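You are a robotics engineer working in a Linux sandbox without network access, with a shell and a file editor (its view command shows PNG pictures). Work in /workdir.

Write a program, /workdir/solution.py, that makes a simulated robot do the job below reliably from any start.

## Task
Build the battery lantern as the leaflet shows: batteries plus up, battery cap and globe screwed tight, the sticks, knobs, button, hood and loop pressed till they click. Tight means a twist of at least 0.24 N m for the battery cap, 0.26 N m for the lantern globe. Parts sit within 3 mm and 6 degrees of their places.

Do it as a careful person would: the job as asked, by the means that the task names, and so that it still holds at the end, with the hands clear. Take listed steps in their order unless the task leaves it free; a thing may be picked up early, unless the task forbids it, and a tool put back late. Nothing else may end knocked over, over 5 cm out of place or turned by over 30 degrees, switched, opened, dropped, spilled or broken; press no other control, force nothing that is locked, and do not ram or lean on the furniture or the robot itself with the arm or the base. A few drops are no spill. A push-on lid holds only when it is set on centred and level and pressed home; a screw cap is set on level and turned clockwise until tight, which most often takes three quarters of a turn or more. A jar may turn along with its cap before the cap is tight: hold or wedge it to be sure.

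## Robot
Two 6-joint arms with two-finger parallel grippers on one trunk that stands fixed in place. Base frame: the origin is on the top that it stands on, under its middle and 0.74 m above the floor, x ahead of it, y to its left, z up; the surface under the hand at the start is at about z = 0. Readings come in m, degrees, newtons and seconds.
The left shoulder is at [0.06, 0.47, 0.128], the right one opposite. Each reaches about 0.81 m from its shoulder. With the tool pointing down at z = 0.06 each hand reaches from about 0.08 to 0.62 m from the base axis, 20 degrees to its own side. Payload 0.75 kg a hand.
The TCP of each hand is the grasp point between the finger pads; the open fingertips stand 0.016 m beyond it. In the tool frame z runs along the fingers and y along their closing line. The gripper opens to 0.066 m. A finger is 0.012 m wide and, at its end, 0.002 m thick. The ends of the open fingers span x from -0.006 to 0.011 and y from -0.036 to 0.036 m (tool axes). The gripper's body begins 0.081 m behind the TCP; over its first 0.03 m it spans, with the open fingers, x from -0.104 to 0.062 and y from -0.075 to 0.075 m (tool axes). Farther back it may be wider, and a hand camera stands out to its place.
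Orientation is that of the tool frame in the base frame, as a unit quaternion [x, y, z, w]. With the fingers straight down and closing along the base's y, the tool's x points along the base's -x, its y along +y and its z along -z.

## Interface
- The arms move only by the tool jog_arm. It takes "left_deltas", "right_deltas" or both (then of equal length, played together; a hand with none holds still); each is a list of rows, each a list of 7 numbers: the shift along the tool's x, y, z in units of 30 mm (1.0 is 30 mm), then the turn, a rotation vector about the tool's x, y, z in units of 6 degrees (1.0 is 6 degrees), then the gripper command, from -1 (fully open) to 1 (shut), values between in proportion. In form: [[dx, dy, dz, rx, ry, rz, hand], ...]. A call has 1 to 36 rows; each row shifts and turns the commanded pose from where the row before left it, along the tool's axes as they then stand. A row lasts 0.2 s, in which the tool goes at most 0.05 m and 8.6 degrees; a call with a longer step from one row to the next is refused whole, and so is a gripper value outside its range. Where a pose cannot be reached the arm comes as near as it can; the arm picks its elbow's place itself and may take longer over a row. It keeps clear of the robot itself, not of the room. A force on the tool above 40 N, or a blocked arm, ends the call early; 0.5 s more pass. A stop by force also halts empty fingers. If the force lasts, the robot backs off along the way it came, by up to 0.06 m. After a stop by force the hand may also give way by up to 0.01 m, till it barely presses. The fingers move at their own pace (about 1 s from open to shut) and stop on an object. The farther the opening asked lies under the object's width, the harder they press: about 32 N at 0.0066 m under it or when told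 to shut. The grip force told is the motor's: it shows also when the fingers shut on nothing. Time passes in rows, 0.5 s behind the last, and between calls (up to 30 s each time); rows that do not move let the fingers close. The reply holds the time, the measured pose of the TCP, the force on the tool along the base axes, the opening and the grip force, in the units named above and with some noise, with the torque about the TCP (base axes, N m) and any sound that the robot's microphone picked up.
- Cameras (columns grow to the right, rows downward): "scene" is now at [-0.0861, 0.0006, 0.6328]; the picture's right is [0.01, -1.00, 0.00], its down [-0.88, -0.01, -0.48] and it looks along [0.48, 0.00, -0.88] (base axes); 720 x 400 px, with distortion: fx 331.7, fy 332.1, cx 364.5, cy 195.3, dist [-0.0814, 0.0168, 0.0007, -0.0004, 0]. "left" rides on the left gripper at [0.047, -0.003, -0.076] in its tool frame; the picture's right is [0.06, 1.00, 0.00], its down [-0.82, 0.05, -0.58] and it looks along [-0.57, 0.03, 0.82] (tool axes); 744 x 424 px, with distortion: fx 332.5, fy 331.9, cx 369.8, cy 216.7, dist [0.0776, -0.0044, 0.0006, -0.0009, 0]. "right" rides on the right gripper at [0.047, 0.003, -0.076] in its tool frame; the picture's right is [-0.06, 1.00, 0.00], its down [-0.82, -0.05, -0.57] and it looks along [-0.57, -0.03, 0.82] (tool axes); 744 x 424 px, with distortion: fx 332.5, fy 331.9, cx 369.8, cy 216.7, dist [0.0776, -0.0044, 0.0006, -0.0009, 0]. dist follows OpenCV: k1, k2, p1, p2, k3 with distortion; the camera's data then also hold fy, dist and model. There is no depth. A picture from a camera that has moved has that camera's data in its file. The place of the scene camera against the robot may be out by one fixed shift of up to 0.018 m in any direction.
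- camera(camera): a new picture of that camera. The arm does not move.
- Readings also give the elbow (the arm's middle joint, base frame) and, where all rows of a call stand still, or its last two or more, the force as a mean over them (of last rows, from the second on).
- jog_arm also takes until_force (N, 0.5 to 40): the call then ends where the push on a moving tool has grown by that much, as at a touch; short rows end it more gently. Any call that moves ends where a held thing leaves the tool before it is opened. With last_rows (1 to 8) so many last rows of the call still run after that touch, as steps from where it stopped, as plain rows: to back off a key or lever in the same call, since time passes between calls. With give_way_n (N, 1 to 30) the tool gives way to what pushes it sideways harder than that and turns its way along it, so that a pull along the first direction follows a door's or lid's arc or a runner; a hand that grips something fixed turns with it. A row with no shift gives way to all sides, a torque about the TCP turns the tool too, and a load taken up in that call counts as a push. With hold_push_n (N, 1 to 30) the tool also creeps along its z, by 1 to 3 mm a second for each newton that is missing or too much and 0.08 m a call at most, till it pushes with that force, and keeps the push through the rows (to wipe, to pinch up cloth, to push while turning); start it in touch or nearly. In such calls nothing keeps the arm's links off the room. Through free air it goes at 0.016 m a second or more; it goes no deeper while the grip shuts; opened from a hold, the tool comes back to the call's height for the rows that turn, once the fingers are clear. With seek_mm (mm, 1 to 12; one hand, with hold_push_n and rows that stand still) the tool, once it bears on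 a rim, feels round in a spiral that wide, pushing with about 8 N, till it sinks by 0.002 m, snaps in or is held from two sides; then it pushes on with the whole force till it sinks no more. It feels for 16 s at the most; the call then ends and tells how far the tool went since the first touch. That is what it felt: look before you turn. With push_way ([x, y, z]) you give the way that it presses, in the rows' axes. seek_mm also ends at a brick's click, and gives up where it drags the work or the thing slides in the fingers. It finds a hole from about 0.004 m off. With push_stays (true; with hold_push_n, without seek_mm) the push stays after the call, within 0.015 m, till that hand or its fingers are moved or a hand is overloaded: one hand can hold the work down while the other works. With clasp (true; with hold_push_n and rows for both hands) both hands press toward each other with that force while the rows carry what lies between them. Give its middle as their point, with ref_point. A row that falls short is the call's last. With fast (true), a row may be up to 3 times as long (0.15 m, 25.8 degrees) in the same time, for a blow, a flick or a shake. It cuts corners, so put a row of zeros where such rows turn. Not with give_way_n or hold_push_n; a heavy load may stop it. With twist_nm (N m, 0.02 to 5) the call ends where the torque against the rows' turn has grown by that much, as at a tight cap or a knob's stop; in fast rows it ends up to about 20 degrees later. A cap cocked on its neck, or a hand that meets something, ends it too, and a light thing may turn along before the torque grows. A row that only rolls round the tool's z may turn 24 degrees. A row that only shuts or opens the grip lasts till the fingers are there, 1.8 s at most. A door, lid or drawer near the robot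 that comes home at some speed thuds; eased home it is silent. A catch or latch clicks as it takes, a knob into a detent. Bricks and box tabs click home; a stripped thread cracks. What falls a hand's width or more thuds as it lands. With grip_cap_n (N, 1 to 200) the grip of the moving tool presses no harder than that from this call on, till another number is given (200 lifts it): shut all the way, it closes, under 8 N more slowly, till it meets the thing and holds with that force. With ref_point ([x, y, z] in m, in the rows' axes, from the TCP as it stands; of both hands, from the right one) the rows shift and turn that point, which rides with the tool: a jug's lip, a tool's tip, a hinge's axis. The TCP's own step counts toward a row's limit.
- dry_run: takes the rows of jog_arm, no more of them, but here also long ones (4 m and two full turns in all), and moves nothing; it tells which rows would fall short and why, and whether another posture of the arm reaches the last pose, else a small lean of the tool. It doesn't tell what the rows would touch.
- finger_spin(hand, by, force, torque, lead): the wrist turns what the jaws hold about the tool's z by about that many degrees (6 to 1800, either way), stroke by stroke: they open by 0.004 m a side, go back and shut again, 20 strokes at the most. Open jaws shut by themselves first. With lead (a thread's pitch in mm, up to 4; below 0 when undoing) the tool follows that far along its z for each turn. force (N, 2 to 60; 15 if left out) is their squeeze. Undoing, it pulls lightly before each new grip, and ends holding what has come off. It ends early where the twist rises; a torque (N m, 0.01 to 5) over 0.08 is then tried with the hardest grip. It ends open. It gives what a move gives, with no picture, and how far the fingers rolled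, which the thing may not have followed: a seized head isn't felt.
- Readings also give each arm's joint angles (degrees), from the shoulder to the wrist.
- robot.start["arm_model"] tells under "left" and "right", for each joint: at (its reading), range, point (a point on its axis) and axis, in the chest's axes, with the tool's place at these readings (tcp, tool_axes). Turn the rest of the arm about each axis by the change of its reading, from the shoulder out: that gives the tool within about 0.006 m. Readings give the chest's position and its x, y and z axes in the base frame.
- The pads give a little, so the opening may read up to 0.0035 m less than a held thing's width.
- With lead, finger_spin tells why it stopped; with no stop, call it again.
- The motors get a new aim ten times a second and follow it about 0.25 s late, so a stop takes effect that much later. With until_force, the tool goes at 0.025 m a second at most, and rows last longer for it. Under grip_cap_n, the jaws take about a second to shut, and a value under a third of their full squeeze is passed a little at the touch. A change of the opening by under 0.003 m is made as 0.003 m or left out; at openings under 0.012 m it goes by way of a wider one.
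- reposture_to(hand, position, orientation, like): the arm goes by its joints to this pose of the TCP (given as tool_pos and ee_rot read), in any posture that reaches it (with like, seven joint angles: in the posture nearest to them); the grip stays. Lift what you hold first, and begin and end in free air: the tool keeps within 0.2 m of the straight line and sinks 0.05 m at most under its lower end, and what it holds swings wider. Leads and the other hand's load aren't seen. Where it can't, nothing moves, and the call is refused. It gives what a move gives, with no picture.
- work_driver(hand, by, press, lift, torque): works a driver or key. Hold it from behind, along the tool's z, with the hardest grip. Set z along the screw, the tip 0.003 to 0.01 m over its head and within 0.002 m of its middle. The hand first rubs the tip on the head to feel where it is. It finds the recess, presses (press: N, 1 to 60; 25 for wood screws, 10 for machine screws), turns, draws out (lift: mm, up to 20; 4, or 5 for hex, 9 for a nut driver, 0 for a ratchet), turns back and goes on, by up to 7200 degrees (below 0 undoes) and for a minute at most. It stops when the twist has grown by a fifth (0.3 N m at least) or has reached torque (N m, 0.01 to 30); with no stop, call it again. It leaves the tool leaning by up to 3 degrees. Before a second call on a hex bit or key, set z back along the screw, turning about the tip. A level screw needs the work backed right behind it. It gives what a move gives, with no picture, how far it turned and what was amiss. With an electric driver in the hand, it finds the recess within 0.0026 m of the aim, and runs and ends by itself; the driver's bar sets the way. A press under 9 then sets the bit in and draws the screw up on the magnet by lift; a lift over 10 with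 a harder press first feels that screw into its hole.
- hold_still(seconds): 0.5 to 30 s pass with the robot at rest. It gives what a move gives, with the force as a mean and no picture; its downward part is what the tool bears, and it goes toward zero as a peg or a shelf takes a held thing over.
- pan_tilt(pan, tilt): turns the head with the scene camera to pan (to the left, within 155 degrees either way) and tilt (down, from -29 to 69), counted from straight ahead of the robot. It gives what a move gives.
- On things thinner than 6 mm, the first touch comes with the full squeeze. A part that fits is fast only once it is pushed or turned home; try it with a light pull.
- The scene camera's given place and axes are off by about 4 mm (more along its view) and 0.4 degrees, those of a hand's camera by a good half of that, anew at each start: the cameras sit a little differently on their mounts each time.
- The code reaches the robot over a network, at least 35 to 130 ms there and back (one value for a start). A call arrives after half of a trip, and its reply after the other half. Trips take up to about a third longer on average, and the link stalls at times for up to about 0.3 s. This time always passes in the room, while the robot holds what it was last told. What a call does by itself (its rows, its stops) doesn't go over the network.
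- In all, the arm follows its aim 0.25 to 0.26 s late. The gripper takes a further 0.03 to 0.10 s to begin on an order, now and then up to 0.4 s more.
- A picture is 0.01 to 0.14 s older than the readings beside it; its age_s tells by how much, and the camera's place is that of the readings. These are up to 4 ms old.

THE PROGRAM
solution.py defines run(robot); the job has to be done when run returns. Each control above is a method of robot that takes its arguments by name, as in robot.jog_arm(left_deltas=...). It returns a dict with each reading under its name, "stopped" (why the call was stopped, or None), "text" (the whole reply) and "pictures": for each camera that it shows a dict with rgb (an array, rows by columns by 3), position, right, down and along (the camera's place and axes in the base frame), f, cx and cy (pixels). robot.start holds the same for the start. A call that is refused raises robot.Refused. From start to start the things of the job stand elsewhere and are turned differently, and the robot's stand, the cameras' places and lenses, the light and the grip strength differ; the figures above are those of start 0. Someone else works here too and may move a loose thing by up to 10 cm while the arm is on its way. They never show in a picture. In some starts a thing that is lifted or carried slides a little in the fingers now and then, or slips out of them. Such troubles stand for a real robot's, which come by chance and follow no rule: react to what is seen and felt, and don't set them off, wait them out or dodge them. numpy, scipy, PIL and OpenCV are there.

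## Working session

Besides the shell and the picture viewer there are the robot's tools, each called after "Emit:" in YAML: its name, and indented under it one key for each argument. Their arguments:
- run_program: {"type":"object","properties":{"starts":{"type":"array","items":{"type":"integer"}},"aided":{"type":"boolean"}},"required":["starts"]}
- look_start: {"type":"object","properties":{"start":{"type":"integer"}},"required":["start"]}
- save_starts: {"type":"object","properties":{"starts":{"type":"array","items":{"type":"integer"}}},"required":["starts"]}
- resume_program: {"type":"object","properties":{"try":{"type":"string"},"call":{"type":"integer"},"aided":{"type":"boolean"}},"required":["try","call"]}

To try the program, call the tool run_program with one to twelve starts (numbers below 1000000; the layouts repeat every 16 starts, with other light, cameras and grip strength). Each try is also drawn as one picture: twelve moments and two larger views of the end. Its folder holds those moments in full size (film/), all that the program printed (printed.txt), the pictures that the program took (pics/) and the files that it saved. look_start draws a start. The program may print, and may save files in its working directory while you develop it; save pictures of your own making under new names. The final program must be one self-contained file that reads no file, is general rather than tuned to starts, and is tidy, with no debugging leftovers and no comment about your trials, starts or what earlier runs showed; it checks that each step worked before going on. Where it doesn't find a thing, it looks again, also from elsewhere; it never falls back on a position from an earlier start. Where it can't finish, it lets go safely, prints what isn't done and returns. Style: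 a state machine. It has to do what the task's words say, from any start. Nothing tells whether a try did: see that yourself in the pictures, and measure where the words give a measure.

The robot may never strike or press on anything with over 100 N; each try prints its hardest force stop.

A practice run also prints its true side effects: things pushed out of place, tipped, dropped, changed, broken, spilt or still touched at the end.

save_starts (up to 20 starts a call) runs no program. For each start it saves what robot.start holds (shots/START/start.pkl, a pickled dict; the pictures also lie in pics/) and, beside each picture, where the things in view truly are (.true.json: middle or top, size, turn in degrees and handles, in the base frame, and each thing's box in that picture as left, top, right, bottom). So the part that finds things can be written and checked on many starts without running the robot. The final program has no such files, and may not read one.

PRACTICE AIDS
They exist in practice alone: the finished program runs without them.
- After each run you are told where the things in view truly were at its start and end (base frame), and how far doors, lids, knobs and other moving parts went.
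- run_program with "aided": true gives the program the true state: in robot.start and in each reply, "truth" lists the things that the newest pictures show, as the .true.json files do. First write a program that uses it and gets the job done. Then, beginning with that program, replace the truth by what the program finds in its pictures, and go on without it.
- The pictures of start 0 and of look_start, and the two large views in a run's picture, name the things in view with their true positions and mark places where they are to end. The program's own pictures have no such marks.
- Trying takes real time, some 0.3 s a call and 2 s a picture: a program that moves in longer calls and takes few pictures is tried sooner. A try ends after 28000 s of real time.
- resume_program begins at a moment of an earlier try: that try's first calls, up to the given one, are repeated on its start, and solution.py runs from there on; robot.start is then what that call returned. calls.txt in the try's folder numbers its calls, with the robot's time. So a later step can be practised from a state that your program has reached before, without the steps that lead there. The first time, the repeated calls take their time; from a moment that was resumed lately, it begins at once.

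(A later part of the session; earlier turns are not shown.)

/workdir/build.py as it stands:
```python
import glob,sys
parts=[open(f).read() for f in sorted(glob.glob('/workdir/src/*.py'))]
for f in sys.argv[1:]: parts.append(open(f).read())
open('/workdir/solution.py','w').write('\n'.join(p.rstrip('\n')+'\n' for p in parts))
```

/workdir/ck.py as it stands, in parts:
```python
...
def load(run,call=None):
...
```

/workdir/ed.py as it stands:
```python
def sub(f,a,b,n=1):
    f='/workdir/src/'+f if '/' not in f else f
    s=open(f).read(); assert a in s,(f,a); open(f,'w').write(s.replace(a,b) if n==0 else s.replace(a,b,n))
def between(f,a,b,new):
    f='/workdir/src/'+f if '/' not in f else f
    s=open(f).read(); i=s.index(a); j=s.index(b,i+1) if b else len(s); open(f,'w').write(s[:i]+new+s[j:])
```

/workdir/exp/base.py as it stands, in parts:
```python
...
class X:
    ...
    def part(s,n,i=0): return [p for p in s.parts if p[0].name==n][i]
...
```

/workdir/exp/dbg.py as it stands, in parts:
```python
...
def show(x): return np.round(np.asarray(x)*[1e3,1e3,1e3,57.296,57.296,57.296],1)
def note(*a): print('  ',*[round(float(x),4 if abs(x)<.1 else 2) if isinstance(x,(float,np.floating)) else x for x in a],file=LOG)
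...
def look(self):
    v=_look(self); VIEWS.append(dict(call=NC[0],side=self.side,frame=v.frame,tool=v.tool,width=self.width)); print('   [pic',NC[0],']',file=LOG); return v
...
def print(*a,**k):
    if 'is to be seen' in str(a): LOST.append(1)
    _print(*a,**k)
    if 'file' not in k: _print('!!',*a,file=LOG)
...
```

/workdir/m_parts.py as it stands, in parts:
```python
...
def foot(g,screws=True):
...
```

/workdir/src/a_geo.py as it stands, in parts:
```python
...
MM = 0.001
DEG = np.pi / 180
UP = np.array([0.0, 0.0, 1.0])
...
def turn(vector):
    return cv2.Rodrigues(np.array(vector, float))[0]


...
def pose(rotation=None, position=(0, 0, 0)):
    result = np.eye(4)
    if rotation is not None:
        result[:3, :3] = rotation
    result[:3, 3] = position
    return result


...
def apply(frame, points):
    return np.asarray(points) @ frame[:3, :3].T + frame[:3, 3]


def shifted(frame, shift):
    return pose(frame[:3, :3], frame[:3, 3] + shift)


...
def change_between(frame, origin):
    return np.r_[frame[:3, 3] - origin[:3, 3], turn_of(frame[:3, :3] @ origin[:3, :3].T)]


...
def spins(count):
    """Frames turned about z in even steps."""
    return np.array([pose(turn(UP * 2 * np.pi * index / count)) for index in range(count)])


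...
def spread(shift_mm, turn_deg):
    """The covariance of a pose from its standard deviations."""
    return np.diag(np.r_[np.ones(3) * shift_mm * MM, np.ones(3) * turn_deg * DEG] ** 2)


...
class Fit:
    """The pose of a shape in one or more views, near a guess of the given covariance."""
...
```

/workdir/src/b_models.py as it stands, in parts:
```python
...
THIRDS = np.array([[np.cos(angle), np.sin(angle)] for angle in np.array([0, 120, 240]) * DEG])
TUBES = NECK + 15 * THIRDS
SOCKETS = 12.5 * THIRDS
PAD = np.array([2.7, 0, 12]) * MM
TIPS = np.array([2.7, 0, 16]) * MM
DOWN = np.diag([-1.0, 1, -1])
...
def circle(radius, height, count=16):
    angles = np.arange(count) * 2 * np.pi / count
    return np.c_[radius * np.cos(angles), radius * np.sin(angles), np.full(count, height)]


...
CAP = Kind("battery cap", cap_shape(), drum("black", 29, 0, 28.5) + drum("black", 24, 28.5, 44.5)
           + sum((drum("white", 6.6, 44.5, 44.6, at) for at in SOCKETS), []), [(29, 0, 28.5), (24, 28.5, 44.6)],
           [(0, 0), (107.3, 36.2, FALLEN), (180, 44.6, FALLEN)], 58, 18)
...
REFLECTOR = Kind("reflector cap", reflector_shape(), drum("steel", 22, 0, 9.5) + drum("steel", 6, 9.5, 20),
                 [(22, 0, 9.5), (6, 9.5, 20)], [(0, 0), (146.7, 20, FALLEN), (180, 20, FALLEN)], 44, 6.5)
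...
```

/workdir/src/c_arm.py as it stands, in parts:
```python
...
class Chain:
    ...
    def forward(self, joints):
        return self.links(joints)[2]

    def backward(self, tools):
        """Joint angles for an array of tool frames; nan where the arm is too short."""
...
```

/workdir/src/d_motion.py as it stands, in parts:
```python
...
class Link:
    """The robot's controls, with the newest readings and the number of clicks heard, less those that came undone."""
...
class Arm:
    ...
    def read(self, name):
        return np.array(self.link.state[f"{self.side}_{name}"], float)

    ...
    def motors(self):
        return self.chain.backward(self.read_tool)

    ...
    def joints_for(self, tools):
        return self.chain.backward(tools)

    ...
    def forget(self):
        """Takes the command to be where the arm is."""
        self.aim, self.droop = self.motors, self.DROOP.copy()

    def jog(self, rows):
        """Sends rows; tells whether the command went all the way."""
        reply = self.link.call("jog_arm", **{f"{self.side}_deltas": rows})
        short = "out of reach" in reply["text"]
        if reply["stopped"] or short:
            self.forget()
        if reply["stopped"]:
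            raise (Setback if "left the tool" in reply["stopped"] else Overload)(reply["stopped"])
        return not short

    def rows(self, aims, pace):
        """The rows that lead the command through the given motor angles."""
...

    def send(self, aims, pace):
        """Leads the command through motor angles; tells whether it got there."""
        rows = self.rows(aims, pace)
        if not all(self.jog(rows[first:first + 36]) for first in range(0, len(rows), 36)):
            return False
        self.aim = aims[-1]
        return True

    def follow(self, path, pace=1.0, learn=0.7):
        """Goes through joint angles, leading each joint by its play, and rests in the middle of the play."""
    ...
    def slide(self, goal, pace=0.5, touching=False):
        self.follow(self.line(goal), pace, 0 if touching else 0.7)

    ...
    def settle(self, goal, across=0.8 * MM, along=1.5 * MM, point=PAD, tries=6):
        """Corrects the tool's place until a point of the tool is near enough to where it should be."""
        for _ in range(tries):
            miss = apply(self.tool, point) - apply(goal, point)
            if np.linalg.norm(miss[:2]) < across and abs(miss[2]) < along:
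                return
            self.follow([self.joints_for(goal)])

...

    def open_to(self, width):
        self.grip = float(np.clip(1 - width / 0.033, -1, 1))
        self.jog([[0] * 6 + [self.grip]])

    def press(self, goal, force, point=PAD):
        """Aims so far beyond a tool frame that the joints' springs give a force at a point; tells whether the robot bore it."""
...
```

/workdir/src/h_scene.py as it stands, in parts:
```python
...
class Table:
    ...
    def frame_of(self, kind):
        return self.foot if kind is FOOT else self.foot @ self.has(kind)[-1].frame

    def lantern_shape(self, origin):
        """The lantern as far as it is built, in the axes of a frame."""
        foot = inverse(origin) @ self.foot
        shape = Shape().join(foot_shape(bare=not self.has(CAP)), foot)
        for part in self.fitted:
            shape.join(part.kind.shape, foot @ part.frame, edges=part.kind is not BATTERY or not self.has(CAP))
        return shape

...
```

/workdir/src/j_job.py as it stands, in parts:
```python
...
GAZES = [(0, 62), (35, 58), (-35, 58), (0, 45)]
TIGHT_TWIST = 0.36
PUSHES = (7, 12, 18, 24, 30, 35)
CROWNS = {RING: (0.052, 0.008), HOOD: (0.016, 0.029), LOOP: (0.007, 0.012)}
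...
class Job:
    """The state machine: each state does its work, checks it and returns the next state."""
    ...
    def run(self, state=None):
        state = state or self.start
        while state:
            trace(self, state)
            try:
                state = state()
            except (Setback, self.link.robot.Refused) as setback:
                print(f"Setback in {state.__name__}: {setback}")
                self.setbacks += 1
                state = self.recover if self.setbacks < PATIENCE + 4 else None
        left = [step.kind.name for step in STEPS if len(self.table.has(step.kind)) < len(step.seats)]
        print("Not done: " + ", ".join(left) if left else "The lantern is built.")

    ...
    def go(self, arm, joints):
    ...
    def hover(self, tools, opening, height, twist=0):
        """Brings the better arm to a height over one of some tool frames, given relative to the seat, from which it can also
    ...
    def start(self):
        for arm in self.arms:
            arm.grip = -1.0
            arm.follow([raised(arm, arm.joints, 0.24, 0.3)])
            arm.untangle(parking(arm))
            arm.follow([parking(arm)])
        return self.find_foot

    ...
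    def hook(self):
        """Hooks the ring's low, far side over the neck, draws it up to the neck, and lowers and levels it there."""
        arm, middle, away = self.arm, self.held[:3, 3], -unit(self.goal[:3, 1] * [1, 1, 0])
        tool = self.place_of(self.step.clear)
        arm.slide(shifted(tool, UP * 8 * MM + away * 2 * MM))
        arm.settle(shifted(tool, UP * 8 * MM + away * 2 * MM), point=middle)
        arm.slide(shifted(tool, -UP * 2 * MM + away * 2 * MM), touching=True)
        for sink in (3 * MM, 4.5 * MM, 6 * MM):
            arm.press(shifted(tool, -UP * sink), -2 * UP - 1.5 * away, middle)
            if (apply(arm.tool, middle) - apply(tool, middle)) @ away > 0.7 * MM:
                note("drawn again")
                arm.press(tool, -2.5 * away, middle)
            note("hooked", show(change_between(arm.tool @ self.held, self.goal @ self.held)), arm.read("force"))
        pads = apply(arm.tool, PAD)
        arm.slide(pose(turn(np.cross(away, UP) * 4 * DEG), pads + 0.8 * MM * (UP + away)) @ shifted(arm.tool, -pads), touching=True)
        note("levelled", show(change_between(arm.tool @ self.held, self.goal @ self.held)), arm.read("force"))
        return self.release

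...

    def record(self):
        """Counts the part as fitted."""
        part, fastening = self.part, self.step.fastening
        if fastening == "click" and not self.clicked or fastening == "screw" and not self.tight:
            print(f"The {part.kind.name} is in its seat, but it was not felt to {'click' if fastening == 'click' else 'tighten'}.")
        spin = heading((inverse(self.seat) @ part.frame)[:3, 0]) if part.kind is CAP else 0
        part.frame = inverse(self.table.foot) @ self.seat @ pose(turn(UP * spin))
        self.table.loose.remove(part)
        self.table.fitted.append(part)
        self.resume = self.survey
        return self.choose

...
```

```bash
cd /workdir && for r in runs/042_* runs/046_*; do awk -v R=${r: -2} '/^[0-9]+ t=/{s=$4; k=$5} k=="seal"&&(s=="hook"&&/hooked|levelled/||s=="review"&&/held/||s=="approach"&&/at grasp/||s=="take"&&/at grasp/||s=="plan"&&/plan [lr]/)&&!done{gsub(/\[|\]/," "); if(/plan/)o=o" "$2" p"$4; else if(/grasp/)o=o" gz "$5; else if(/held/)o=o" held dx "$4" dz "$6" rx "$7" ry "$8; else {o=o" | "$4" F"$10; if(/levelled/)done=1}} END{print R, o}' $r/log.txt | cut -c1-230; done; awk '/^[0-9]+ t=/{k=$5" "$6; s=$4} k=="seal ring"' runs/046_start80/log.txt | grep -v "\[pic\|other" | cut -c1-125 | sed -n '22,75p'
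```

```text
64  right p-0.0 gz -0.6 held dx 0.9 dz 0.2 rx 0.4 ry -0.5 | 14.4 F2. | 12.4 F2.2 | 12.1 F1.8 | 13.4 F0.
65  right p0.0 gz 0.2 held dx 1.4 dz 0.2 rx 0.2 ry -0.4 | 15.3 F1.1 | 14.6 F2. | 14.2 F2. | 14.7 F-1.6
66  right p20.0 gz -0.8 held dx 1. dz -0.9 rx -0.1 ry -0.8 | 14.7 F4.6 | 14.6 F7.2 | 14.6 F6.1 | 16.4 F2.4
67  right p0.0 gz 0.1 held dx -0.1 dz 0.1 rx 0.3 ry -0.5 | 14.6 F0.8 | 13.1 F1.7 | 12.9 F1.7 | 17. F0.
68  left p0.0 gz 0.8 held dx 0.2 dz -0. rx 0.1 ry -0.7 | 15. F0.6 | 13.8 F0.9 | 11.1 F1.4 | 14.6 F1.
69  right p0.0 gz -0. held dx 0.3 dz 0.2 rx 0.3 ry -0.4 | 8.9 F1.3 | 8.9 F2.5 | 8.8 F5.6 | 11.2 F-0.5
70  right p-0.0 gz 0.8 held dx -0.7 dz 0.2 rx 0.5 ry -0.5 | 14. F1.2 | 12.5 F0.5 | 11.3 F0.7 | 14.1 F0.9
71  right p0.0 gz -0. held dx 0.8 dz 0. rx 0.3 ry -0.3 | 10.9 F0.6 | 10.6 F1.1 | 9.9 F1.2 | 11.5 F0.6
72  right p-0.0 gz 1. held dx 0. dz 0.2 rx 0.5 ry -0.2 | 13.6 F5.4 | 13.6 F6.3 | 8.4 F1.4 | 9.8 F2.
73 
74  right p0.0 gz 0. held dx -0.5 dz 0. rx 0.3 ry -0.4 | 10.8 F1.6 | 10.6 F1.6 | 9.6 F1.4 | 12.2 F2.
75  right p-0.0 gz 0.2 held dx -0.3 dz -0.2 rx 0.5 ry -0.7 | 12.2 F0.9 | 11.8 F2.7 | 9.9 F0.9 | 11.8 F-1.1
76  right p0.0 gz 0.8 held dx 0. dz 0.1 rx 0.3 ry -0.7 | 14.2 F0.8 | 13.5 F1.4 | 11.4 F1.4 | 12.2 F-1.5
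77  right p20.0 gz 0.7 held dx -6.3 dz 0.1 rx 1.8 ry -13.7 | 8.2 F1.7 | 7.3 F1.1 | 6.7 F2.7 | 7.1 F-1.1
78  right p0.0 gz 0.3 held dx -0.3 dz 0.2 rx 0.3 ry -0.4 | 12.8 F1.7 | 12. F1.5 | 10.5 F2.4 | 12.7 F0.3
79  right p-0.0 gz -0.5 held dx 0.3 dz 0.3 rx 0.3 ry -0.4 | 15.2 F1.9 | 14.1 F1.8 | 12.7 F2.1 | 17.4 F0.
80  right p0.0 gz 0.1 held dx -0.3 dz 0.2 rx 0.4 ry -0.8 | 15.9 F1.1 | 15.1 F1.9 | 13.6 F1.6 | 15.7 F-0.3
81 
82  right p20.0 gz 1.5 held dx -2.2 dz -0.3 rx -0.2 ry -1.1 | 9.9 F1.1 | 8.7 F1.8 | 7.5 F1.7 | 9.5 F0.6
83  right p-0.0 gz -0.3 held dx 0.6 dz -0.1 rx 0.3 ry -0.6 | 13.1 F1.4 | 10.9 F2.6 | 9.7 F2.1 | 11.3 F0.5
84  left p-0.0 gz -0.6 held dx 0.8 dz -0.2 rx 0.1 ry -0.4 | 13.1 F0.5 | 13. F1.3 | 12.2 F1.5 | 14.8 F-0.3
85  right p0.0 gz 0.6 held dx -0.4 dz -0. rx 0.2 ry -0.4 | 9.3 F0.8 | 8.5 F3.6 | 8.6 F2.8 | 11.2 F0.7
86  right p-0.0 gz 0.8 held dx -0.1 dz 0. rx 0.2 ry -0.2 | 15.2 F1.8 | 14.3 F2.6 | 12.2 F1.6 | 14.7 F0.1
87  right p-0.0 gz -1.2 held dx 0.7 dz -0.1 rx 0.3 ry -0.3 | 16.1 F2.9 | 15.6 F2.9 | 13.4 F3.1 | 14.8 F0.1
   levelled [ 1.9 -2.  15.7 -1.5 -3.2 -0.1] [ 0.8 -0.5 -0.3]
396 t=672 cpu=76 release seal ring
398 t=674 cpu=76 presume seal ring
398 t=674 cpu=76 examine seal ring
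   seat 0.64 517 [ 0.7  0.8 -0.  -0.3  0.1  0.3] [0.06 0.05 0.15]
   measured 0.83 147 [-0.1 -0.4  9.5  8.8 15.6 -0.2]
   seat 0.73 516 [ 0.7  0.6 -0.1 -0.4  0.   0.2] [0.06 0.09 0.16]
   measured 0.88 162 [ -0.   -0.7   9.6  -4.8  18.2 -84. ]
403 t=679 cpu=79 poke seal ring
   seat 0.69 652 [ 0.6  0.7 -0.3 -0.3  0.1  0.4] [0.03 0.05 0.11]
      v [0.1 0.7 5.3] [0.6 2.1 0. ]
      v [-0.6 -1.3  2. ] [-0.8 -1.  -0.5]
      v [-0.8 -0.1  1. ] [-1.3 -1.4 -0.2]
      v [-0.5  0.5  1.2] [-0.6 -1.8 -0.7]
      v [-0.6 -0.  -0.5] [-0.3 -0.7 -0.8]
      v [-0.5  0.8 19.5] [-1.1 -1.3 -0.6]
      v [ 0.2  1.3 15.6] [ 0.   0.9 -0.3]
      v [ 0.2  1.3 15.6] [-1.2  0.1  0. ]
      v [-0.9 -0.2 13.1] [-1.8 -2.9 -0.1]
      v [-0.4  1.   8.9] [0.2 1.  0.4]
      v [-0.5  0.1  5.3] [0.3 1.9 1.5]
      v [-0.3  0.1  4.9] [0.1 0.  2.2]
      v [-0.2  0.3  5.1] [-0.6 -1.6  1.9]
      v [0.4 0.9 4.9] [ 0.3 -0.7  2.1]
      v [-0.5 -0.6  4.8] [-1.4 -1.2  3.7]
   push 7 [-0.3 -0.3  0.3  0.  -0.1  0.2] [-1.2 -0.9 10.8]
   poked [ 0.4 -0.4  0.7 -0.3  0.   0. ]
427 t=710 cpu=80 examine seal ring
   seat 0.6 476 [ 0.5  0.3 -0.2 -0.3  0.   0.4] [0.04 0.06 0.16]
   measured 0.78 162 [ 0.8 -0.9 10.1 11.6 16.  -0.2]
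   seat 0.71 500 [ 0.7  0.6 -0.  -0.4  0.   0.3] [0.06 0.1  0.16]
   measured 0.87 167 [ 0.7 -0.9 10.  12.1 16.  -0.2]
432 t=714 cpu=83 poke seal ring
   seat 0.69 639 [ 1.   0.4 -0.1 -0.3  0.   0.4] [0.03 0.04 0.11]
      v [ 0.4 -1.1  1.5] [-0.4 -1.3  0.5]
      v [-0.2 -0.4  2.4] [-0.4 -1.9 -0.6]
      v [-0.4 -0.1  0.7] [-0.6 -1.6 -0.2]
      v [-0.7  0.5 21.6] [-1.9 -2.4 -0.4]
      v [-0.6  0.5 19.5] [-0.9 -1.1 -0.9]
      v [-0.6  0.6 17.6] [-0.6 -1.7 -0.2]
      v [-1.  -0.3 14.6] [ 0.  -1.1 -0.4]
      v [ 0.2  2.  13.7] [1.3 2.5 0.7]
      v [-1.6 -0.5 10.8] [-1.6 -1.5 -0.9]
      v [0.4 1.2 8.7] [-0.4  0.7  0.3]
      v [-1.6 -1.6  5.8] [-0.6 -2.6 -1.6]
      v [0.3 1.6 5.8] [-1.4 -2.  -0.3]
      v [-0.1  0.9  4.8] [-2.  -2.5 -0.3]
      v [0.3 1.3 4.4] [0.9 1.8 3.3]
      v [0.4 0.8 4.2] [-0.4  1.4  4.6]
   push 7 [ 0.3  0.5  0.2  0.3 -0.3 -0. ] [ 0.1  3.1 10.9]
   poked [ 0.1  0.4  0.4  0.3 -0.3  0.1]
458 t=748 cpu=84 examine seal ring
   seat 0.62 473 [ 0.8  0.2 -0.2 -0.3  0.1  0.4] [0.04 0.06 0.16]
   measured 0.8 159 [  0.8  -0.6   9.9   2.2  19.  -42.8]
```

```bash
cd /workdir && cat > tmp/p.py <<'E'
from ed import *
f='src/j_job.py'
between(f,'''        for sink in (3 * MM, 4.5 * MM, 6 * MM):''','''        pads = apply(arm.tool, PAD)''','''        for sink in np.arange(3, 12, 1.5) * MM:
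            arm.press(shifted(tool, -UP * sink), -2 * UP - 1.5 * away, middle)
            shift = apply(arm.tool, middle) - apply(tool, middle)
            note("hooked", show(change_between(arm.tool @ self.held, self.goal @ self.held)), arm.read("force"))
            if shift[2] > -6 * MM and shift @ away > 0.7 * MM:
                note("drawn again")
                arm.press(tool, -2.5 * away, middle)
            elif shift[2] < -6 * MM or arm.read("force")[2] > 5:
                break
''')
sub(f,'''            except (Setback, self.link.robot.Refused) as setback:''','''            except (Setback, self.link.robot.Refused, ValueError, IndexError) as setback:''')
E
PYTHONPATH=. python tmp/p.py; python - <<'E'
import pickle
s=pickle.load(open('/workdir/shots/0/start.pkl','rb')); print(s['arm_model']['left']['range'])
E
cat > exp/refl.py <<'E'
def refl(job,tag):
    t=job.table; v=job.arm.look(); keep=t.fitted
    t.fitted=[p for p in keep if p.kind is not REFLECTOR]
    seat=t.frame_of(CAP)@pose(None,[0,0,.095]); seat[:3,:3]=t.foot[:3,:3]
    f=Fit(t.lantern_shape(seat),v,seat,spread([1.8,1.8,.3],.25),scales=(6,4,3,2,1.5,1,1)); t.fitted=keep
    def best(shape,fr,sp): return max([Fit(shape,v,shifted(fr,d),sp,scales=(4,3,2,1,1)) for d in [np.zeros(3),*circle(.002,0,6)]],key=lambda x:x.quality)
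    g=best(REFLECTOR.shape,f.frame,spread([1.5,1.5,.3],[.5,.5,5]))
    note('REFL',tag,((g.frame-f.frame)[:2,3]*1e3).round(1),g.quality,'lantern',f.quality,show(change_between(f.frame,seat)))
E
cat > exp/x9.py <<'E'
RESUME=[('046_start79',702)]
STOP=lambda job,state: state.__name__=='record' or job.setbacks>1
_call=Link.call
JOB=[]
_restore=restore
def restore(*a):
    job,st=_restore(*a); JOB.append(job); return job,st
def call(self,control,**a):
    if control=='finger_spin': refl(JOB[0],'before')
    return _call(self,control,**a)
Link.call=call
_lg=Job.let_go
def let_go(self,*a):
    refl(self,'end'); _lg(self,*a); refl(self,'up')
Job.let_go=let_go
E
python build.py exp/dbg.py exp/refl.py exp/x9.py
```

```text
[[-175.0, 175.0], [-104.0, 70.0], [0.0, 0.0], [2.0, 178.0], [-175.0, 175.0], [-105.0, 126.0], [-175.0, 175.0]]
```

Emit:
resume_program:
  try: "046_start79"
  call: 702

```text
start 79: the program ran to its end; ended at 1249 s after 51 calls; force stops 0; side effects: none; picture: runs/049_start79/film.png
truly, at the start (base frame, m): battery middle [0.518, 0.289, 0.025], turned -83.0 degrees; battery middle [0.27, 0.167, 0.025], turned 61.0 degrees; battery middle [0.124, 0.339, 0.025], turned 88.0 degrees; seal ring middle [0.404, -0.456, 0.004], turned -130.0 degrees; reflector cap middle [0.172, -0.064, 0.01], turned -16.0 degrees; battery cap middle [0.21, -0.347, 0.023], turned -165.0 degrees; led stick middle [0.407, 0.268, 0.044], turned -90.0 degrees; led stick middle [0.407, 0.22, 0.044], turned -90.0 degrees; led stick middle [0.407, 0.172, 0.044], turned -90.0 degrees; lantern globe middle [0.349, -0.151, 0.028], turned 144.0 degrees; lantern hood middle [0.273, -0.471, 0.019], turned 61.0 degrees; carry loop middle [0.187, 0.324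, 0.006], turned 112.0 degrees; black knob middle [0.29, 0.117, 0.008], turned -96.0 degrees; red button middle [0.336, 0.077, 0.008], turned -101.0 degrees; white knob middle [0.457, 0.362, 0.008], turned -87.0 degrees; lantern foot middle [0.315, -0.03, 0.03], turned -90.0 degrees
truly, at the end (base frame, m): seal ring middle [0.331, -0.03, 0.079], turned -90.0 degrees; reflector cap middle [0.333, -0.03, 0.151], turned -17.0 degrees; battery cap middle [0.332, -0.03, 0.069], turned -140.0 degrees; led stick middle [0.319, -0.032, 0.116], turned -112.0 degrees; led stick middle [0.336, -0.018, 0.116], turned -101.0 degrees; lantern globe middle [0.332, -0.03, 0.127], turned 81.0 degrees; lantern hood middle [0.273, -0.471, 0.019], turned 61.0 degrees; carry loop middle [0.187, 0.324, 0.006], turned 112.0 degrees; black knob middle [0.275, -0.002, 0.028], turned -86.0 degrees; red button middle [0.276, -0.03, 0.028], turned -141.0 degrees; white knob middle [0.276, -0.058, 0.028], turned -139.0 degrees; lantern foot middle [0.316, -0.03, 0.03], turned -89.0 degrees; wire loop middle [0.289, 0.526, 0.024], turned -90.0 degrees; wire loop middle [0.289, 0.479, 0.024], turned -90.0 degrees; wire loop middle [0.341, 0.524, 0.024], turned -90.0 degrees; wire loop middle [0.289, 0.571, 0.024], turned -90.0 degrees
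```

```bash
cd /workdir; grep -v "\[pic" runs/049_start79/log.txt | cut -c1-150
```

```text
   resumed 046_start79 702 1084.2 1084.2
702 t=1084 cpu=2 screw globe
   seat 0.54 751 [-0.1 -1.  -0.2  0.5 -0.3  0.1] [0.04 0.05 0.13]
   REFL before [-0.1 -0.7] 0.72 lantern 0.33 [-0.7 -0.8 -0.   0.2 -0.3  0.2]
   >> 715 finger_spin fingers rolled: 200.0 | strokes: 3
   spin 200.0 3 [  1.    0.7  -4.4   0.3  -0.3 -19.6] 0.066
   REFL before [ 0.2 -0.4] 0.66 lantern 0.29 [-0.7 -1.  -0.   0.5 -0.5 -0.5]
   >> 722 finger_spin fingers rolled: 200.0 | strokes: 3
   spin 200.0 3 [ -0.4  -0.4 -12.9  -0.1   0.1 -20.1] 0.066
   REFL before [0.9 0.7] 0.66 lantern 0.3 [-0.6 -1.3 -0.1  0.5 -0.5 -0.7]
   >> 730 finger_spin fingers rolled: 200.0 | strokes: 3
   spin 200.0 3 [  0.3   0.4  -4.6   0.3   0.  -19.2] 0.066
   REFL before [0.9 0.6] 0.64 lantern 0.29 [-0.7 -1.2 -0.   0.4 -0.5 -0.7]
   >> 738 finger_spin fingers rolled: 102.0 | strokes: 3 | stopped: the twist at the wrist rose to the torque asked for
   spin 102.0 3 [  1.7  -0.2   2.    0.8   0.9 -86.1] 0.0656
   REFL before [ 0.5 -0.2] 0.69 lantern 0.36 [ 0.  -0.1 -0.3  0.  -0.3  0.2]
   >> 746 finger_spin fingers rolled: 0.0 | strokes: 2 | stopped: the twist at the wrist rose to the torque asked for
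   spin 0.0 2 [ -1.5  -1.5  -4.3  -0.    0.1 -11.8] 0.066
   REFL end [ 1.8 -0.5] 0.67 lantern 0.39 [ 0.4 -0.2 -0.2 -0.  -0.2  0.1]
   REFL up [ 2.2 -0.1] 0.84 lantern 0.34 [ 0.1 -0.7 -0.3  0.2 -0.4  0.1]
751 t=1248 cpu=7 examine globe
   seat 0.59 551 [ 1.5 -0.8 -0.1  0.1  0.4  0.2] [0.05 0.06 0.18]
   measured 0.44 217 [-0.4  0.1  1.5 -0.2 -1.1 -0.1]
753 t=1249 cpu=8 record globe
```

```bash
cd /workdir && cat > exp/x10.py <<'E'
RESUME=[('046_start79',702)]
STOP=lambda job,state: state.__name__=='examine' or job.setbacks>1
def raw(arm,rows,**o):
    r=arm.link.call('jog_arm',**{f'{arm.side}_deltas':rows},**o); return r
def screw(self):
    step=self.step; over=step.proud
    tool = self.hover(spins(24) @ pose(DOWN, UP * (step.kind.height - 0.014 + over)), 0.066, 0.038)
    arm=self.arm; arm.slide(tool); arm.settle(tool,tries=4); refl(self,'start'); refl(self,'again')
    for i in range(3):
        arm.open_to(0); note('closed',show(change_between(arm.tool,tool)),arm.read('force')); arm.open_to(0.066); refl(self,'grip')
    for i in range(2):
        raw(arm,[[0]*6+[1]],grip_cap_n=6); note('closed',arm.width,arm.read('finger_force'),show(change_between(arm.tool,tool))); arm.open_to(0.066); refl(self,'softgrip')
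    turned=0
    for i in range(4):
        level=shifted(tool,-UP*min(turned/360*3*MM,over)); back=level@pose(turn(UP*-120*DEG))
        arm.follow([arm.joints_for(back)]); arm.settle(back,tries=4); note('back',show(change_between(arm.tool,back)),arm.joints/DEG)
        arm.grip=1.0; raw(arm,[[0]*6+[1]],grip_cap_n=7.5); q0=arm.motors[5]
        r=raw(arm,[[0,0,(2/30)/30,0,0,8/6,1]]*30,twist_nm=0.1); turned+=(arm.motors[5]-q0)/DEG
        note('rolled',(arm.motors[5]-q0)/DEG,r['stopped'],show(change_between(arm.tool,level)),arm.read('force'),arm.read('torque'))
        if r['stopped']: arm.forget()
        else: arm.aim=arm.chain.backward(arm.chain.forward(arm.aim)@pose(turn(UP*240*DEG),[0,0,2*MM]))
        arm.open_to(0.066); level=shifted(tool,-UP*min(turned/360*3*MM,over))
        arm.follow([arm.joints_for(level)]); arm.settle(level,tries=4); refl(self,'stroke')
        if r['stopped']: break
    raw(arm,[[0]*6+[-1]],grip_cap_n=200)
    for i in range(3):
        reply = self.link.call("finger_spin", hand=arm.side, by=90, lead=3, torque=TIGHT_TWIST)
        note("spin", reply["fingers rolled"], reply["strokes"], show(change_between(arm.tool, level)), arm.width)
        arm.forget(); arm.open_to(0.066); arm.slide(level); arm.settle(level,tries=4); refl(self,'spin')
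    self.let_go(0.066, self.seat[2, 3] + step.kind.height); refl(self,'up')
    return self.examine
Job.screw=screw
E
python build.py exp/dbg.py exp/refl.py exp/x10.py
```

```text
(no output)
```

Emit:
resume_program:
  try: "046_start79"
  call: 702

```text
start 79: the program ran to its end; ended at 1269 s after 93 calls; force stops 0; side effects: none; picture: runs/050_start79/film.png
truly, at the start (base frame, m): battery middle [0.518, 0.289, 0.025], turned -83.0 degrees; battery middle [0.27, 0.167, 0.025], turned 61.0 degrees; battery middle [0.124, 0.339, 0.025], turned 88.0 degrees; seal ring middle [0.404, -0.456, 0.004], turned -130.0 degrees; reflector cap middle [0.172, -0.064, 0.01], turned -16.0 degrees; battery cap middle [0.21, -0.347, 0.023], turned -165.0 degrees; led stick middle [0.407, 0.268, 0.044], turned -90.0 degrees; led stick middle [0.407, 0.22, 0.044], turned -90.0 degrees; led stick middle [0.407, 0.172, 0.044], turned -90.0 degrees; lantern globe middle [0.349, -0.151, 0.028], turned 144.0 degrees; lantern hood middle [0.273, -0.471, 0.019], turned 61.0 degrees; carry loop middle [0.187, 0.324, 0.006], turned 112.0 degrees; black knob middle [0.29, 0.117, 0.008], turned -96.0 degrees; red button middle [0.336, 0.077, 0.008], turned -101.0 degrees; white knob middle [0.457, 0.362, 0.008], turned -87.0 degrees; lantern foot middle [0.315, -0.03, 0.03], turned -90.0 degrees
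truly, at the end (base frame, m): seal ring middle [0.331, -0.03, 0.079], turned -90.0 degrees; reflector cap middle [0.331, -0.03, 0.151], turned -16.0 degrees; battery cap middle [0.331, -0.03, 0.069], turned -140.0 degrees; led stick middle [0.319, -0.032, 0.116], turned -112.0 degrees; led stick middle [0.336, -0.018, 0.116], turned -101.0 degrees; lantern globe middle [0.331, -0.03, 0.127], turned 83.0 degrees; lantern hood middle [0.273, -0.471, 0.019], turned 61.0 degrees; carry loop middle [0.187, 0.324, 0.006], turned 112.0 degrees; black knob middle [0.275, -0.003, 0.028], turned -86.0 degrees; red button middle [0.275, -0.031, 0.028], turned -141.0 degrees; white knob middle [0.276, -0.059, 0.028], turned -139.0 degrees; lantern foot middle [0.315, -0.03, 0.03], turned -89.0 degrees; wire loop middle [0.289, 0.526, 0.024], turned -90.0 degrees; wire loop middle [0.341, 0.524, 0.024], turned -90.0 degrees; wire loop middle [0.289, 0.571, 0.024], turned -90.0 degrees; wire loop middle [0.341, 0.481, 0.024], turned -90.0 degrees
truly, parts that move: brown kit box left back ear turns from 90 (shut) to 0 (open) degrees: 0 at the start, 0 to 0 on the way, 0 at the end; brown kit box left side turns from 90 (shut) to 0 (open) degrees: -0 at the start, -0 to -0 on the way, -0 at the end; brown kit box left lid wing turns from 90 (shut) to 0 (open) degrees: 0 at the start, 0 to 0 on the way, 0 at the end
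```

```bash
cd /workdir; grep -v "\[pic" $(ls -d runs/*_start79 | tail -1)/log.txt | cut -c1-190
```

```text
   resumed 046_start79 702 1084.2 1084.2
702 t=1084 cpu=1 screw globe
   seat 0.57 755 [-0.4 -1.  -0.3  0.6 -0.3  0.1] [0.04 0.05 0.14]
   REFL start [ 0.2 -0.9] 0.56 lantern 0.36 [-0.9 -0.5 -0.1  0.1 -0.5  0.1]
   REFL again [ 0.1 -0.9] 0.57 lantern 0.33 [-0.9 -0.6 -0.   0.1 -0.4  0.2]
   closed [ 0.4  0.5  0.7  0.3 -0.1 -0.1] [-2.1 -1.5  0.8]
   REFL grip [-0.1 -0.7] 0.56 lantern 0.37 [-0.4 -0.8 -0.1  0.2 -0.3  0.1]
   closed [ 0.2 -0.1  0.9  0.1 -0.1 -0.1] [-0.1 -0.7  0.9]
   REFL grip [-0.1 -0.8] 0.59 lantern 0.34 [-0.5 -0.9 -0.2  0.2 -0.3  0.2]
   closed [ 0.6  0.6  0.8  0.3 -0.1 -0.2] [0.7 0.  0.1]
   REFL grip [-0.  -0.7] 0.53 lantern 0.36 [-0.6 -0.9 -0.2  0.2 -0.3  0.2]
   closed 0.0548 8.7 [ 0.4  0.3  1.1  0.2 -0.  -0.1]
   REFL softgrip [-0.2 -0.7] 0.56 lantern 0.34 [-0.4 -0.9 -0.1  0.2 -0.3  0.2]
   closed 0.0552 3.2 [ 0.3  0.3  1.1  0.2 -0.  -0.1]
   REFL softgrip [-0.  -0.8] 0.56 lantern 0.35 [-0.5 -0.7 -0.1  0.2 -0.3  0.2]
   back [ 1.5  1.3  0.   0.4 -0.3 -0.1] [  58.21   33.28   53.42    0.07   92.15 -121.64]
   rolled 239.33 None [   0.3    0.8   -1.6    0.9    1.3 -119.4] [ 0.  -1.   0.3] [ 0.03 -0.07  0.05]
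   REFL stroke [ 0.1 -0.4] 0.55 lantern 0.32 [-0.3 -1.2 -0.   0.5 -0.4 -0.5]
   back [ 0.2  0.5  0.9  0.2 -0.   0.1] [  58.26   33.19   53.78    0.14   92.2  -121.7 ]
   rolled 239.21 None [   0.9    0.5    1.     1.1    1.4 -119.2] [0.4 1.2 0.6] [ 0.02 -0.08  0.07]
   REFL stroke [ 0.1 -0.3] 0.59 lantern 0.33 [-0.2 -1.1 -0.   0.5 -0.5 -0.6]
   back [ 0.5  0.4 -0.6  0.1  0.1  0.2] [  58.21   33.32   54.23    0.18   91.78 -121.86]
   rolled 239.18 None [   0.5    0.3   -1.9    0.6    1.1 -119. ] [-0.5 -0.6 -0.5] [-0.04 -0.09  0.05]
   REFL stroke [ 0.2 -0.5] 0.57 lantern 0.3 [-0.7 -0.9 -0.   0.4 -0.5 -0.7]
   back [-0.2 -0.8 -2.1 -0.3  0.2 -0.1] [  58.24   33.24   55.04    0.09   91.41 -121.6 ]
   >> 765 jog_arm stopped in row 3 (right hand): the torque grew by the amount asked; the commanded pose is now the measured one
   rolled 17.35 stopped in row 3 (right hand): the torque grew by the amount asked; the commanded pose is now the measured one [ -1.1   0.8  -1.1  -0.6  -1.1 102.8] [-1.1  0.4 -0.7] [-0.15  
   REFL stroke [ 0. -1.] 0.59 lantern 0.34 [-0.  -0.3 -0.3 -0.  -0.3  0.4]
   >> 773 finger_spin fingers rolled: 0.0 | strokes: 2 | stopped: the twist at the wrist rose to the torque asked for
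   spin 0.0 2 [-0.9 -1.2 -3.7 -0.2  0.2 -9.9] 0.0656
   REFL spin [ 0.2 -0.7] 0.52 lantern 0.35 [-0.  -0.3 -0.2  0.  -0.3  0.3]
   >> 780 finger_spin fingers rolled: 0.0 | strokes: 2 | stopped: the twist at the wrist rose to the torque asked for
   spin 0.0 2 [ -0.   -0.7   1.8   0.   -0.2 -10.5] 0.0656
   REFL spin [-0.  -0.6] 0.58 lantern 0.32 [-0.1 -0.5 -0.3 -0.1 -0.2  0.4]
   >> 787 finger_spin fingers rolled: 0.0 | strokes: 2 | stopped: the twist at the wrist rose to the torque asked for
   spin 0.0 2 [ -0.4  -1.2  -0.8  -0.1   0.1 -10.6] 0.0656
   REFL spin [-0.3 -0.2] 0.56 lantern 0.37 [ 0.3 -0.6 -0.3  0.1 -0.2  0.2]
   REFL up [-0.4  0.3] 0.69 lantern 0.38 [ 0.5 -1.1 -0.2  0.3 -0.1  0.2]
795 t=1269 cpu=9 examine globe
```

```bash
cd /workdir && cat > tmp/p.py <<'E'
from ed import *
f='src/d_motion.py'
sub(f,'''    def jog(self, rows):
        """Sends rows; tells whether the command went all the way."""
        reply = self.link.call("jog_arm", **{f"{self.side}_deltas": rows})
''','''    def jog(self, rows, **options):
        """Sends rows; tells whether the command went all the way."""
        reply = self.link.call("jog_arm", **{f"{self.side}_deltas": rows}, **options)
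''')
sub(f,'''    def send(self, aims, pace):''','''    def send(self, aims, pace, **options):''')
sub(f,'''self.jog(rows[first:first + 36]) for''','''self.jog(rows[first:first + 36], **options) for''')
sub(f,'''    def open_to(self, width):
        self.grip = float(np.clip(1 - width / 0.033, -1, 1))
        self.jog([[0] * 6 + [self.grip]])
''','''    def open_to(self, width, **options):
        self.grip = float(np.clip(1 - width / 0.033, -1, 1))
        self.jog([[0] * 6 + [self.grip]], **options)

    def twirl(self, angle):
        """Takes a screw top lightly, runs it down its thread by an angle and lets go; tells whether it turned freely."""
        sunk = self.joints_for(shifted(self.tool, -UP * LEAD * angle / (2 * np.pi)))
        try:
            self.open_to(0, grip_cap_n=7.5)
            return self.send([self.aim + sunk - self.joints + [0, 0, 0, 0, 0, angle]], 1, twist_nm=0.1)
        except Overload:
            return False
        finally:
            self.open_to(0.066, grip_cap_n=200)
''')
sub('src/b_models.py','''SOCKETS = 12.5 * THIRDS
''','''SOCKETS = 12.5 * THIRDS
LEAD = 3 * MM
''')
f='src/j_job.py'
between(f,'''    def screw(self):''','''    def record(self):''','''    def screw(self):
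        """Runs the part down its thread in long strokes and then twists it tight, with the hand set on its axis for each go."""
        step, turned, stops, free = self.step, 0, 0, True
        over = step.proud if self.tries == 1 else np.clip(self.part.frame[2, 3] - self.seat[2, 3], 0, step.proud)
        tool = self.hover(spins(24) @ pose(DOWN, UP * (step.kind.height - 0.014 + over)), 0.066, 0.038)
        arm = self.arm
        arm.slide(tool)
        while stops < 2 and turned < 1600 * DEG:
            joints = arm.joints_for(shifted(tool, -UP * min(LEAD * turned / (2 * np.pi), over)))
            joints[5] = -STROKE / 2 * free
            arm.follow([joints])
            arm.settle(arm.chain.forward(joints), tries=4)
            if free:
                free = arm.twirl(STROKE) and turned < 3 * STROKE
                turned += arm.joints[5] - joints[5]
                note("twirl", (arm.joints[5] - joints[5]) / DEG, show(change_between(arm.tool, tool)), arm.read("torque"))
            else:
                reply = self.link.call("finger_spin", hand=arm.side, by=200, lead=LEAD / MM, torque=TIGHT_TWIST)
                note("spin", reply["fingers rolled"], reply["strokes"], show(change_between(arm.tool, tool)), arm.width)
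                arm.forget()
                arm.open_to(0.066)
                turned += reply["fingers rolled"] * DEG
                stops = stops + 1 if "twist" in reply["text"] else 0
        self.tight = stops == 2
        self.let_go(0.066, self.seat[2, 3] + step.kind.height)
        return self.examine

''')
sub(f,'''TIGHT_TWIST = 0.36
''','''STROKE = 240 * DEG
TIGHT_TWIST = 0.36
''')
E
PYTHONPATH=. python tmp/p.py; for s in 76 86; do echo == $s; awk '/^[0-9]+ t=/{k=$5; s=$4} (k=="hood"||k=="carry")&&(s=="insert"||s=="push"||s=="poke"||s=="examine"||s=="release")' runs/046_start$s/log.txt | grep -v "\[pic\| seat 0" | cut -c1-105 | tail -52; done
```

```text
== 76
      v [-0.5 -0.7  0.8] [0.4 0.3 1.3]
      v [-0.4 -0.6  0.8] [-1.5  0.4 -0.7]
      v [0.  0.6 0.8] [ 0.1 -1.5  0.4]
      v [-0.1  0.7  0.9] [-1.4 -1.1 -0.2]
   set on False [-0.1  0.7  0.6  0.3  0.  -0. ] [-1.4 -1.1 -0.2]
810 t=1371 cpu=180 push hood
   push 7 [-0.1 -0.3  0.2  0.  -0.  -0. ] [-1.  -1.   7.3]
   push 12 [-0.2 -0.5  0.1 -0.1  0.  -0. ] [-1.2  0.2 13.4]
   push 18 [-0.  -0.2 -0.   0.  -0.  -0. ] [-1.1  0.  19.9]
   push 24 [-0.  -0.3 -0.2  0.  -0.  -0. ] [-1.5  0.1 22.3]
   >> 815 jog_arm heard: snap
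   push 30 [-0.4 -0.7 -1.5 -0.3  0.1  0.1] [ 0.2  0.  24.5]
   eased 0.68 -1.53 [-0.7 -0.2  4.5]
816 t=1378 cpu=180 release hood
818 t=1380 cpu=180 examine hood
   measured 0.63 193 [-0.4  0.2 -0.4  0.4 -0.1  0. ]
878 t=1486 cpu=200 insert carry loop
   over seat [ 0.1 -0.1 13.8 -0.2 -0.1  0.3] [-0.17  0.02  0.41  0.09 -0.44  0.26]
      v [-0.  -0.   7.2] [-0.2  0.8 -0.1]
      v [-0.4  0.3  3.3] [-1.2  1.  -0.5]
      v [ 0.3 -0.8  1. ] [-0.5  0.1  0.4]
      v [ 0.3 -0.7  0.9] [ 0.2 -1.6  0.5]
      v [-0.7  0.6  0.4] [-0.9  0.8  0.2]
      v [-0.8 -0.4  4.8] [-0.2 -2.4  0.9]
      v [-0.8 -0.   3.9] [ 1.3 -1.4  0.8]
      v [-1.1 -0.1  1.3] [-0.5  0.7  0.4]
      v [-0.5 -0.8  1.4] [ 0.9 -1.4  2.1]
      v [-0.8  0.1  1.2] [-1.2 -0.4  1.7]
      v [-0.7 -0.6  1.1] [ 0.2 -0.7  5.3]
   set on False [-0.7 -0.6  0.8 -0.5  0.3  0.1] [ 0.2 -0.7  5.3]
890 t=1500 cpu=200 release carry loop
892 t=1505 cpu=200 examine carry loop
   measured 0.96 137 [-0.3 -0.6  0.3  0.6 -0.5 30. ]
894 t=1506 cpu=202 poke carry loop
      v [ 0.2  1.3 36.5] [ 0.6  0.3 -0.3]
      v [ 0.5  0.4 30.3] [1.5 1.7 1.6]
      v [-0.4 -1.5 24.1] [ 0.6  0.8 -0.4]
      v [-1.1 -0.8 18.8] [ 0.5 -0.5 -1.8]
      v [ 0.7 -0.5 12.6] [ 0.1 -0.2  0.2]
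      v [0.5 1.1 6.9] [0.7 0.6 0.5]
      v [ 0.7  1.  -0.2] [0.8 3.  0.7]
      v [-0.6 -1.1  6.6] [-0.3  1.4 -0.5]
      v [ 0.  -0.2  5.7] [-0.4 -1.2 -0.4]
      v [0.6 0.9 5.6] [-0.6  1.8  3.6]
      v [-0.2  0.1  5.7] [0.6 0.7 4.7]
   push 7 [-0.6 -0.5  1.6  0.4 -0.1 -0.2] [-1.3  0.4  9.7]
   push 12 [-0.5 -0.5  1.4  0.2 -0.1 -0.1] [-0.9  0.9 14.2]
   >> 917 jog_arm heard: snap
   push 18 [-0.6  0.3  0.5  0.3  0.  -0.1] [-0.2  1.2 20.2]
   poked [-0.7  0.1  0.5  0.5  0.  -0.2]
920 t=1546 cpu=203 examine carry loop
   measured 0.62 124 [ 0.   0.1  1.1  0.7 -0.1 -1.8]
== 86
   set on False [-0.1  0.5  0.1  0.   0.  -0.3] [-1.9 -0.6  0.6]
647 t=1113 cpu=139 push hood
   push 7 [ 0.2  0.4 -0.   0.1 -0.1 -0.1] [-0.8  0.  10.1]
   push 12 [ 0.1  0.4 -0.1  0.1 -0.1 -0.1] [ 1.7  1.1 14.9]
   push 18 [ 0.2  0.4 -0.2  0.1 -0.1 -0.1] [-0.3 -0.5 18.4]
   >> 651 jog_arm heard: snap
   push 24 [-0.   0.4 -1.4  0.2 -0.2 -0.1] [ 0.1  0.8 24. ]
   eased 0.63 -1.3 [-0.5  2.2  4.8]
652 t=1118 cpu=139 release hood
654 t=1121 cpu=139 examine hood
   measured 0.68 193 [-0.6  1.1 -0.4  0.1 -0.5 -0. ]
708 t=1203 cpu=155 insert carry loop
   over seat [-0.1  0.2 13.7 -0.1  0.1  0.2] [-0.1   1.06 -0.43 -0.1   0.63  0.1 ]
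      v [-0.1 -0.4  6. ] [-0.3 -0.6 -0.2]
      v [0.2 0.1 6.1] [ 0.4 -0.6  0.8]
      v [-0.7 -0.2  3.9] [ 1.2 -0.9  0. ]
      v [-0.2  1.4  3.9] [-1.6  1.3 -0.1]
      v [0.1 0.9 2.4] [-0.7  1.8 -1.1]
      v [-0.2 -1.9  1.8] [ 0.5 -0.8 -0.5]
      v [0.  0.2 0.8] [0.2 2.5 0.4]
      v [ 0.1 -0.7 -0.1] [0.8 0.8 1.4]
      v [0.5 0.  3.9] [ 0.9 -0.3 -0.2]
      v [0.6 0.2 3.2] [ 0.7 -2.  -0.1]
      v [ 0.4 -0.5  2.3] [ 1.9 -3.5 -0.3]
      v [0.2 1.  1.4] [ 0.1 -0.6 -1.2]
      v [ 0.2 -0.1  1.1] [0.5 0.2 1.7]
      v [0.1 0.8 1.4] [0.8 0.  1.6]
      v [ 0.1 -0.3  1.1] [ 1.3 -0.9  0.8]
   set on False [ 0.1 -0.3  0.8 -0.2 -0.   0. ] [ 1.3 -0.9  0.8]
726 t=1225 cpu=155 release carry loop
728 t=1230 cpu=155 examine carry loop
   measured 0.97 138 [  0.9  -0.6   0.6   0.2  -0.  156.6]
730 t=1231 cpu=157 poke carry loop
      v [ 0.1  0.3 32.2] [1.8 2.5 1.2]
      v [-0.3 -0.7 27. ] [ 1.9  1.5 -0.7]
      v [-1.1 -0.6 21. ] [0.5 0.2 0. ]
      v [ 0.3  1.5 14.9] [1.3 1.9 0.1]
      v [-0.2  1.   8.4] [ 2.1  1.5 -0.5]
      v [-0.7 -0.1  2.5] [ 1.3  1.1 -0.4]
      v [-1.4 -0.9 -1.1] [ 0.5 -1.  -1. ]
      v [-0.7 -2.   8.4] [-0.7 -0.1 -1. ]
      v [1.6 0.2 7.9] [1.  0.1 0. ]
      v [0.5 0.4 5.5] [-0.5 -0.2  1.7]
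      v [ 0.2 -0.   5.4] [-0.4  0.   2.2]
      v [0.7 0.7 5.4] [1.5 1.1 5.1]
   push 7 [ 0.1  0.3  1.2  0.2 -0.   0.1] [ 0.1  0.2 11.8]
   push 12 [ 0.2  0.5  1.1  0.1 -0.1  0.1] [ 1.4  0.  17.4]
   >> 756 jog_arm heard: snap
   push 18 [ 0.2  0.2  0.4  0.1  0.1 -0. ] [ 0.3  0.4 19.7]
   poked [ 0.2  0.3  0.4  0.1  0.1 -0. ]
759 t=1275 cpu=158 examine carry loop
   measured 0.81 133 [-0.  -0.   1.2 -0.2  0.  -1. ]
```

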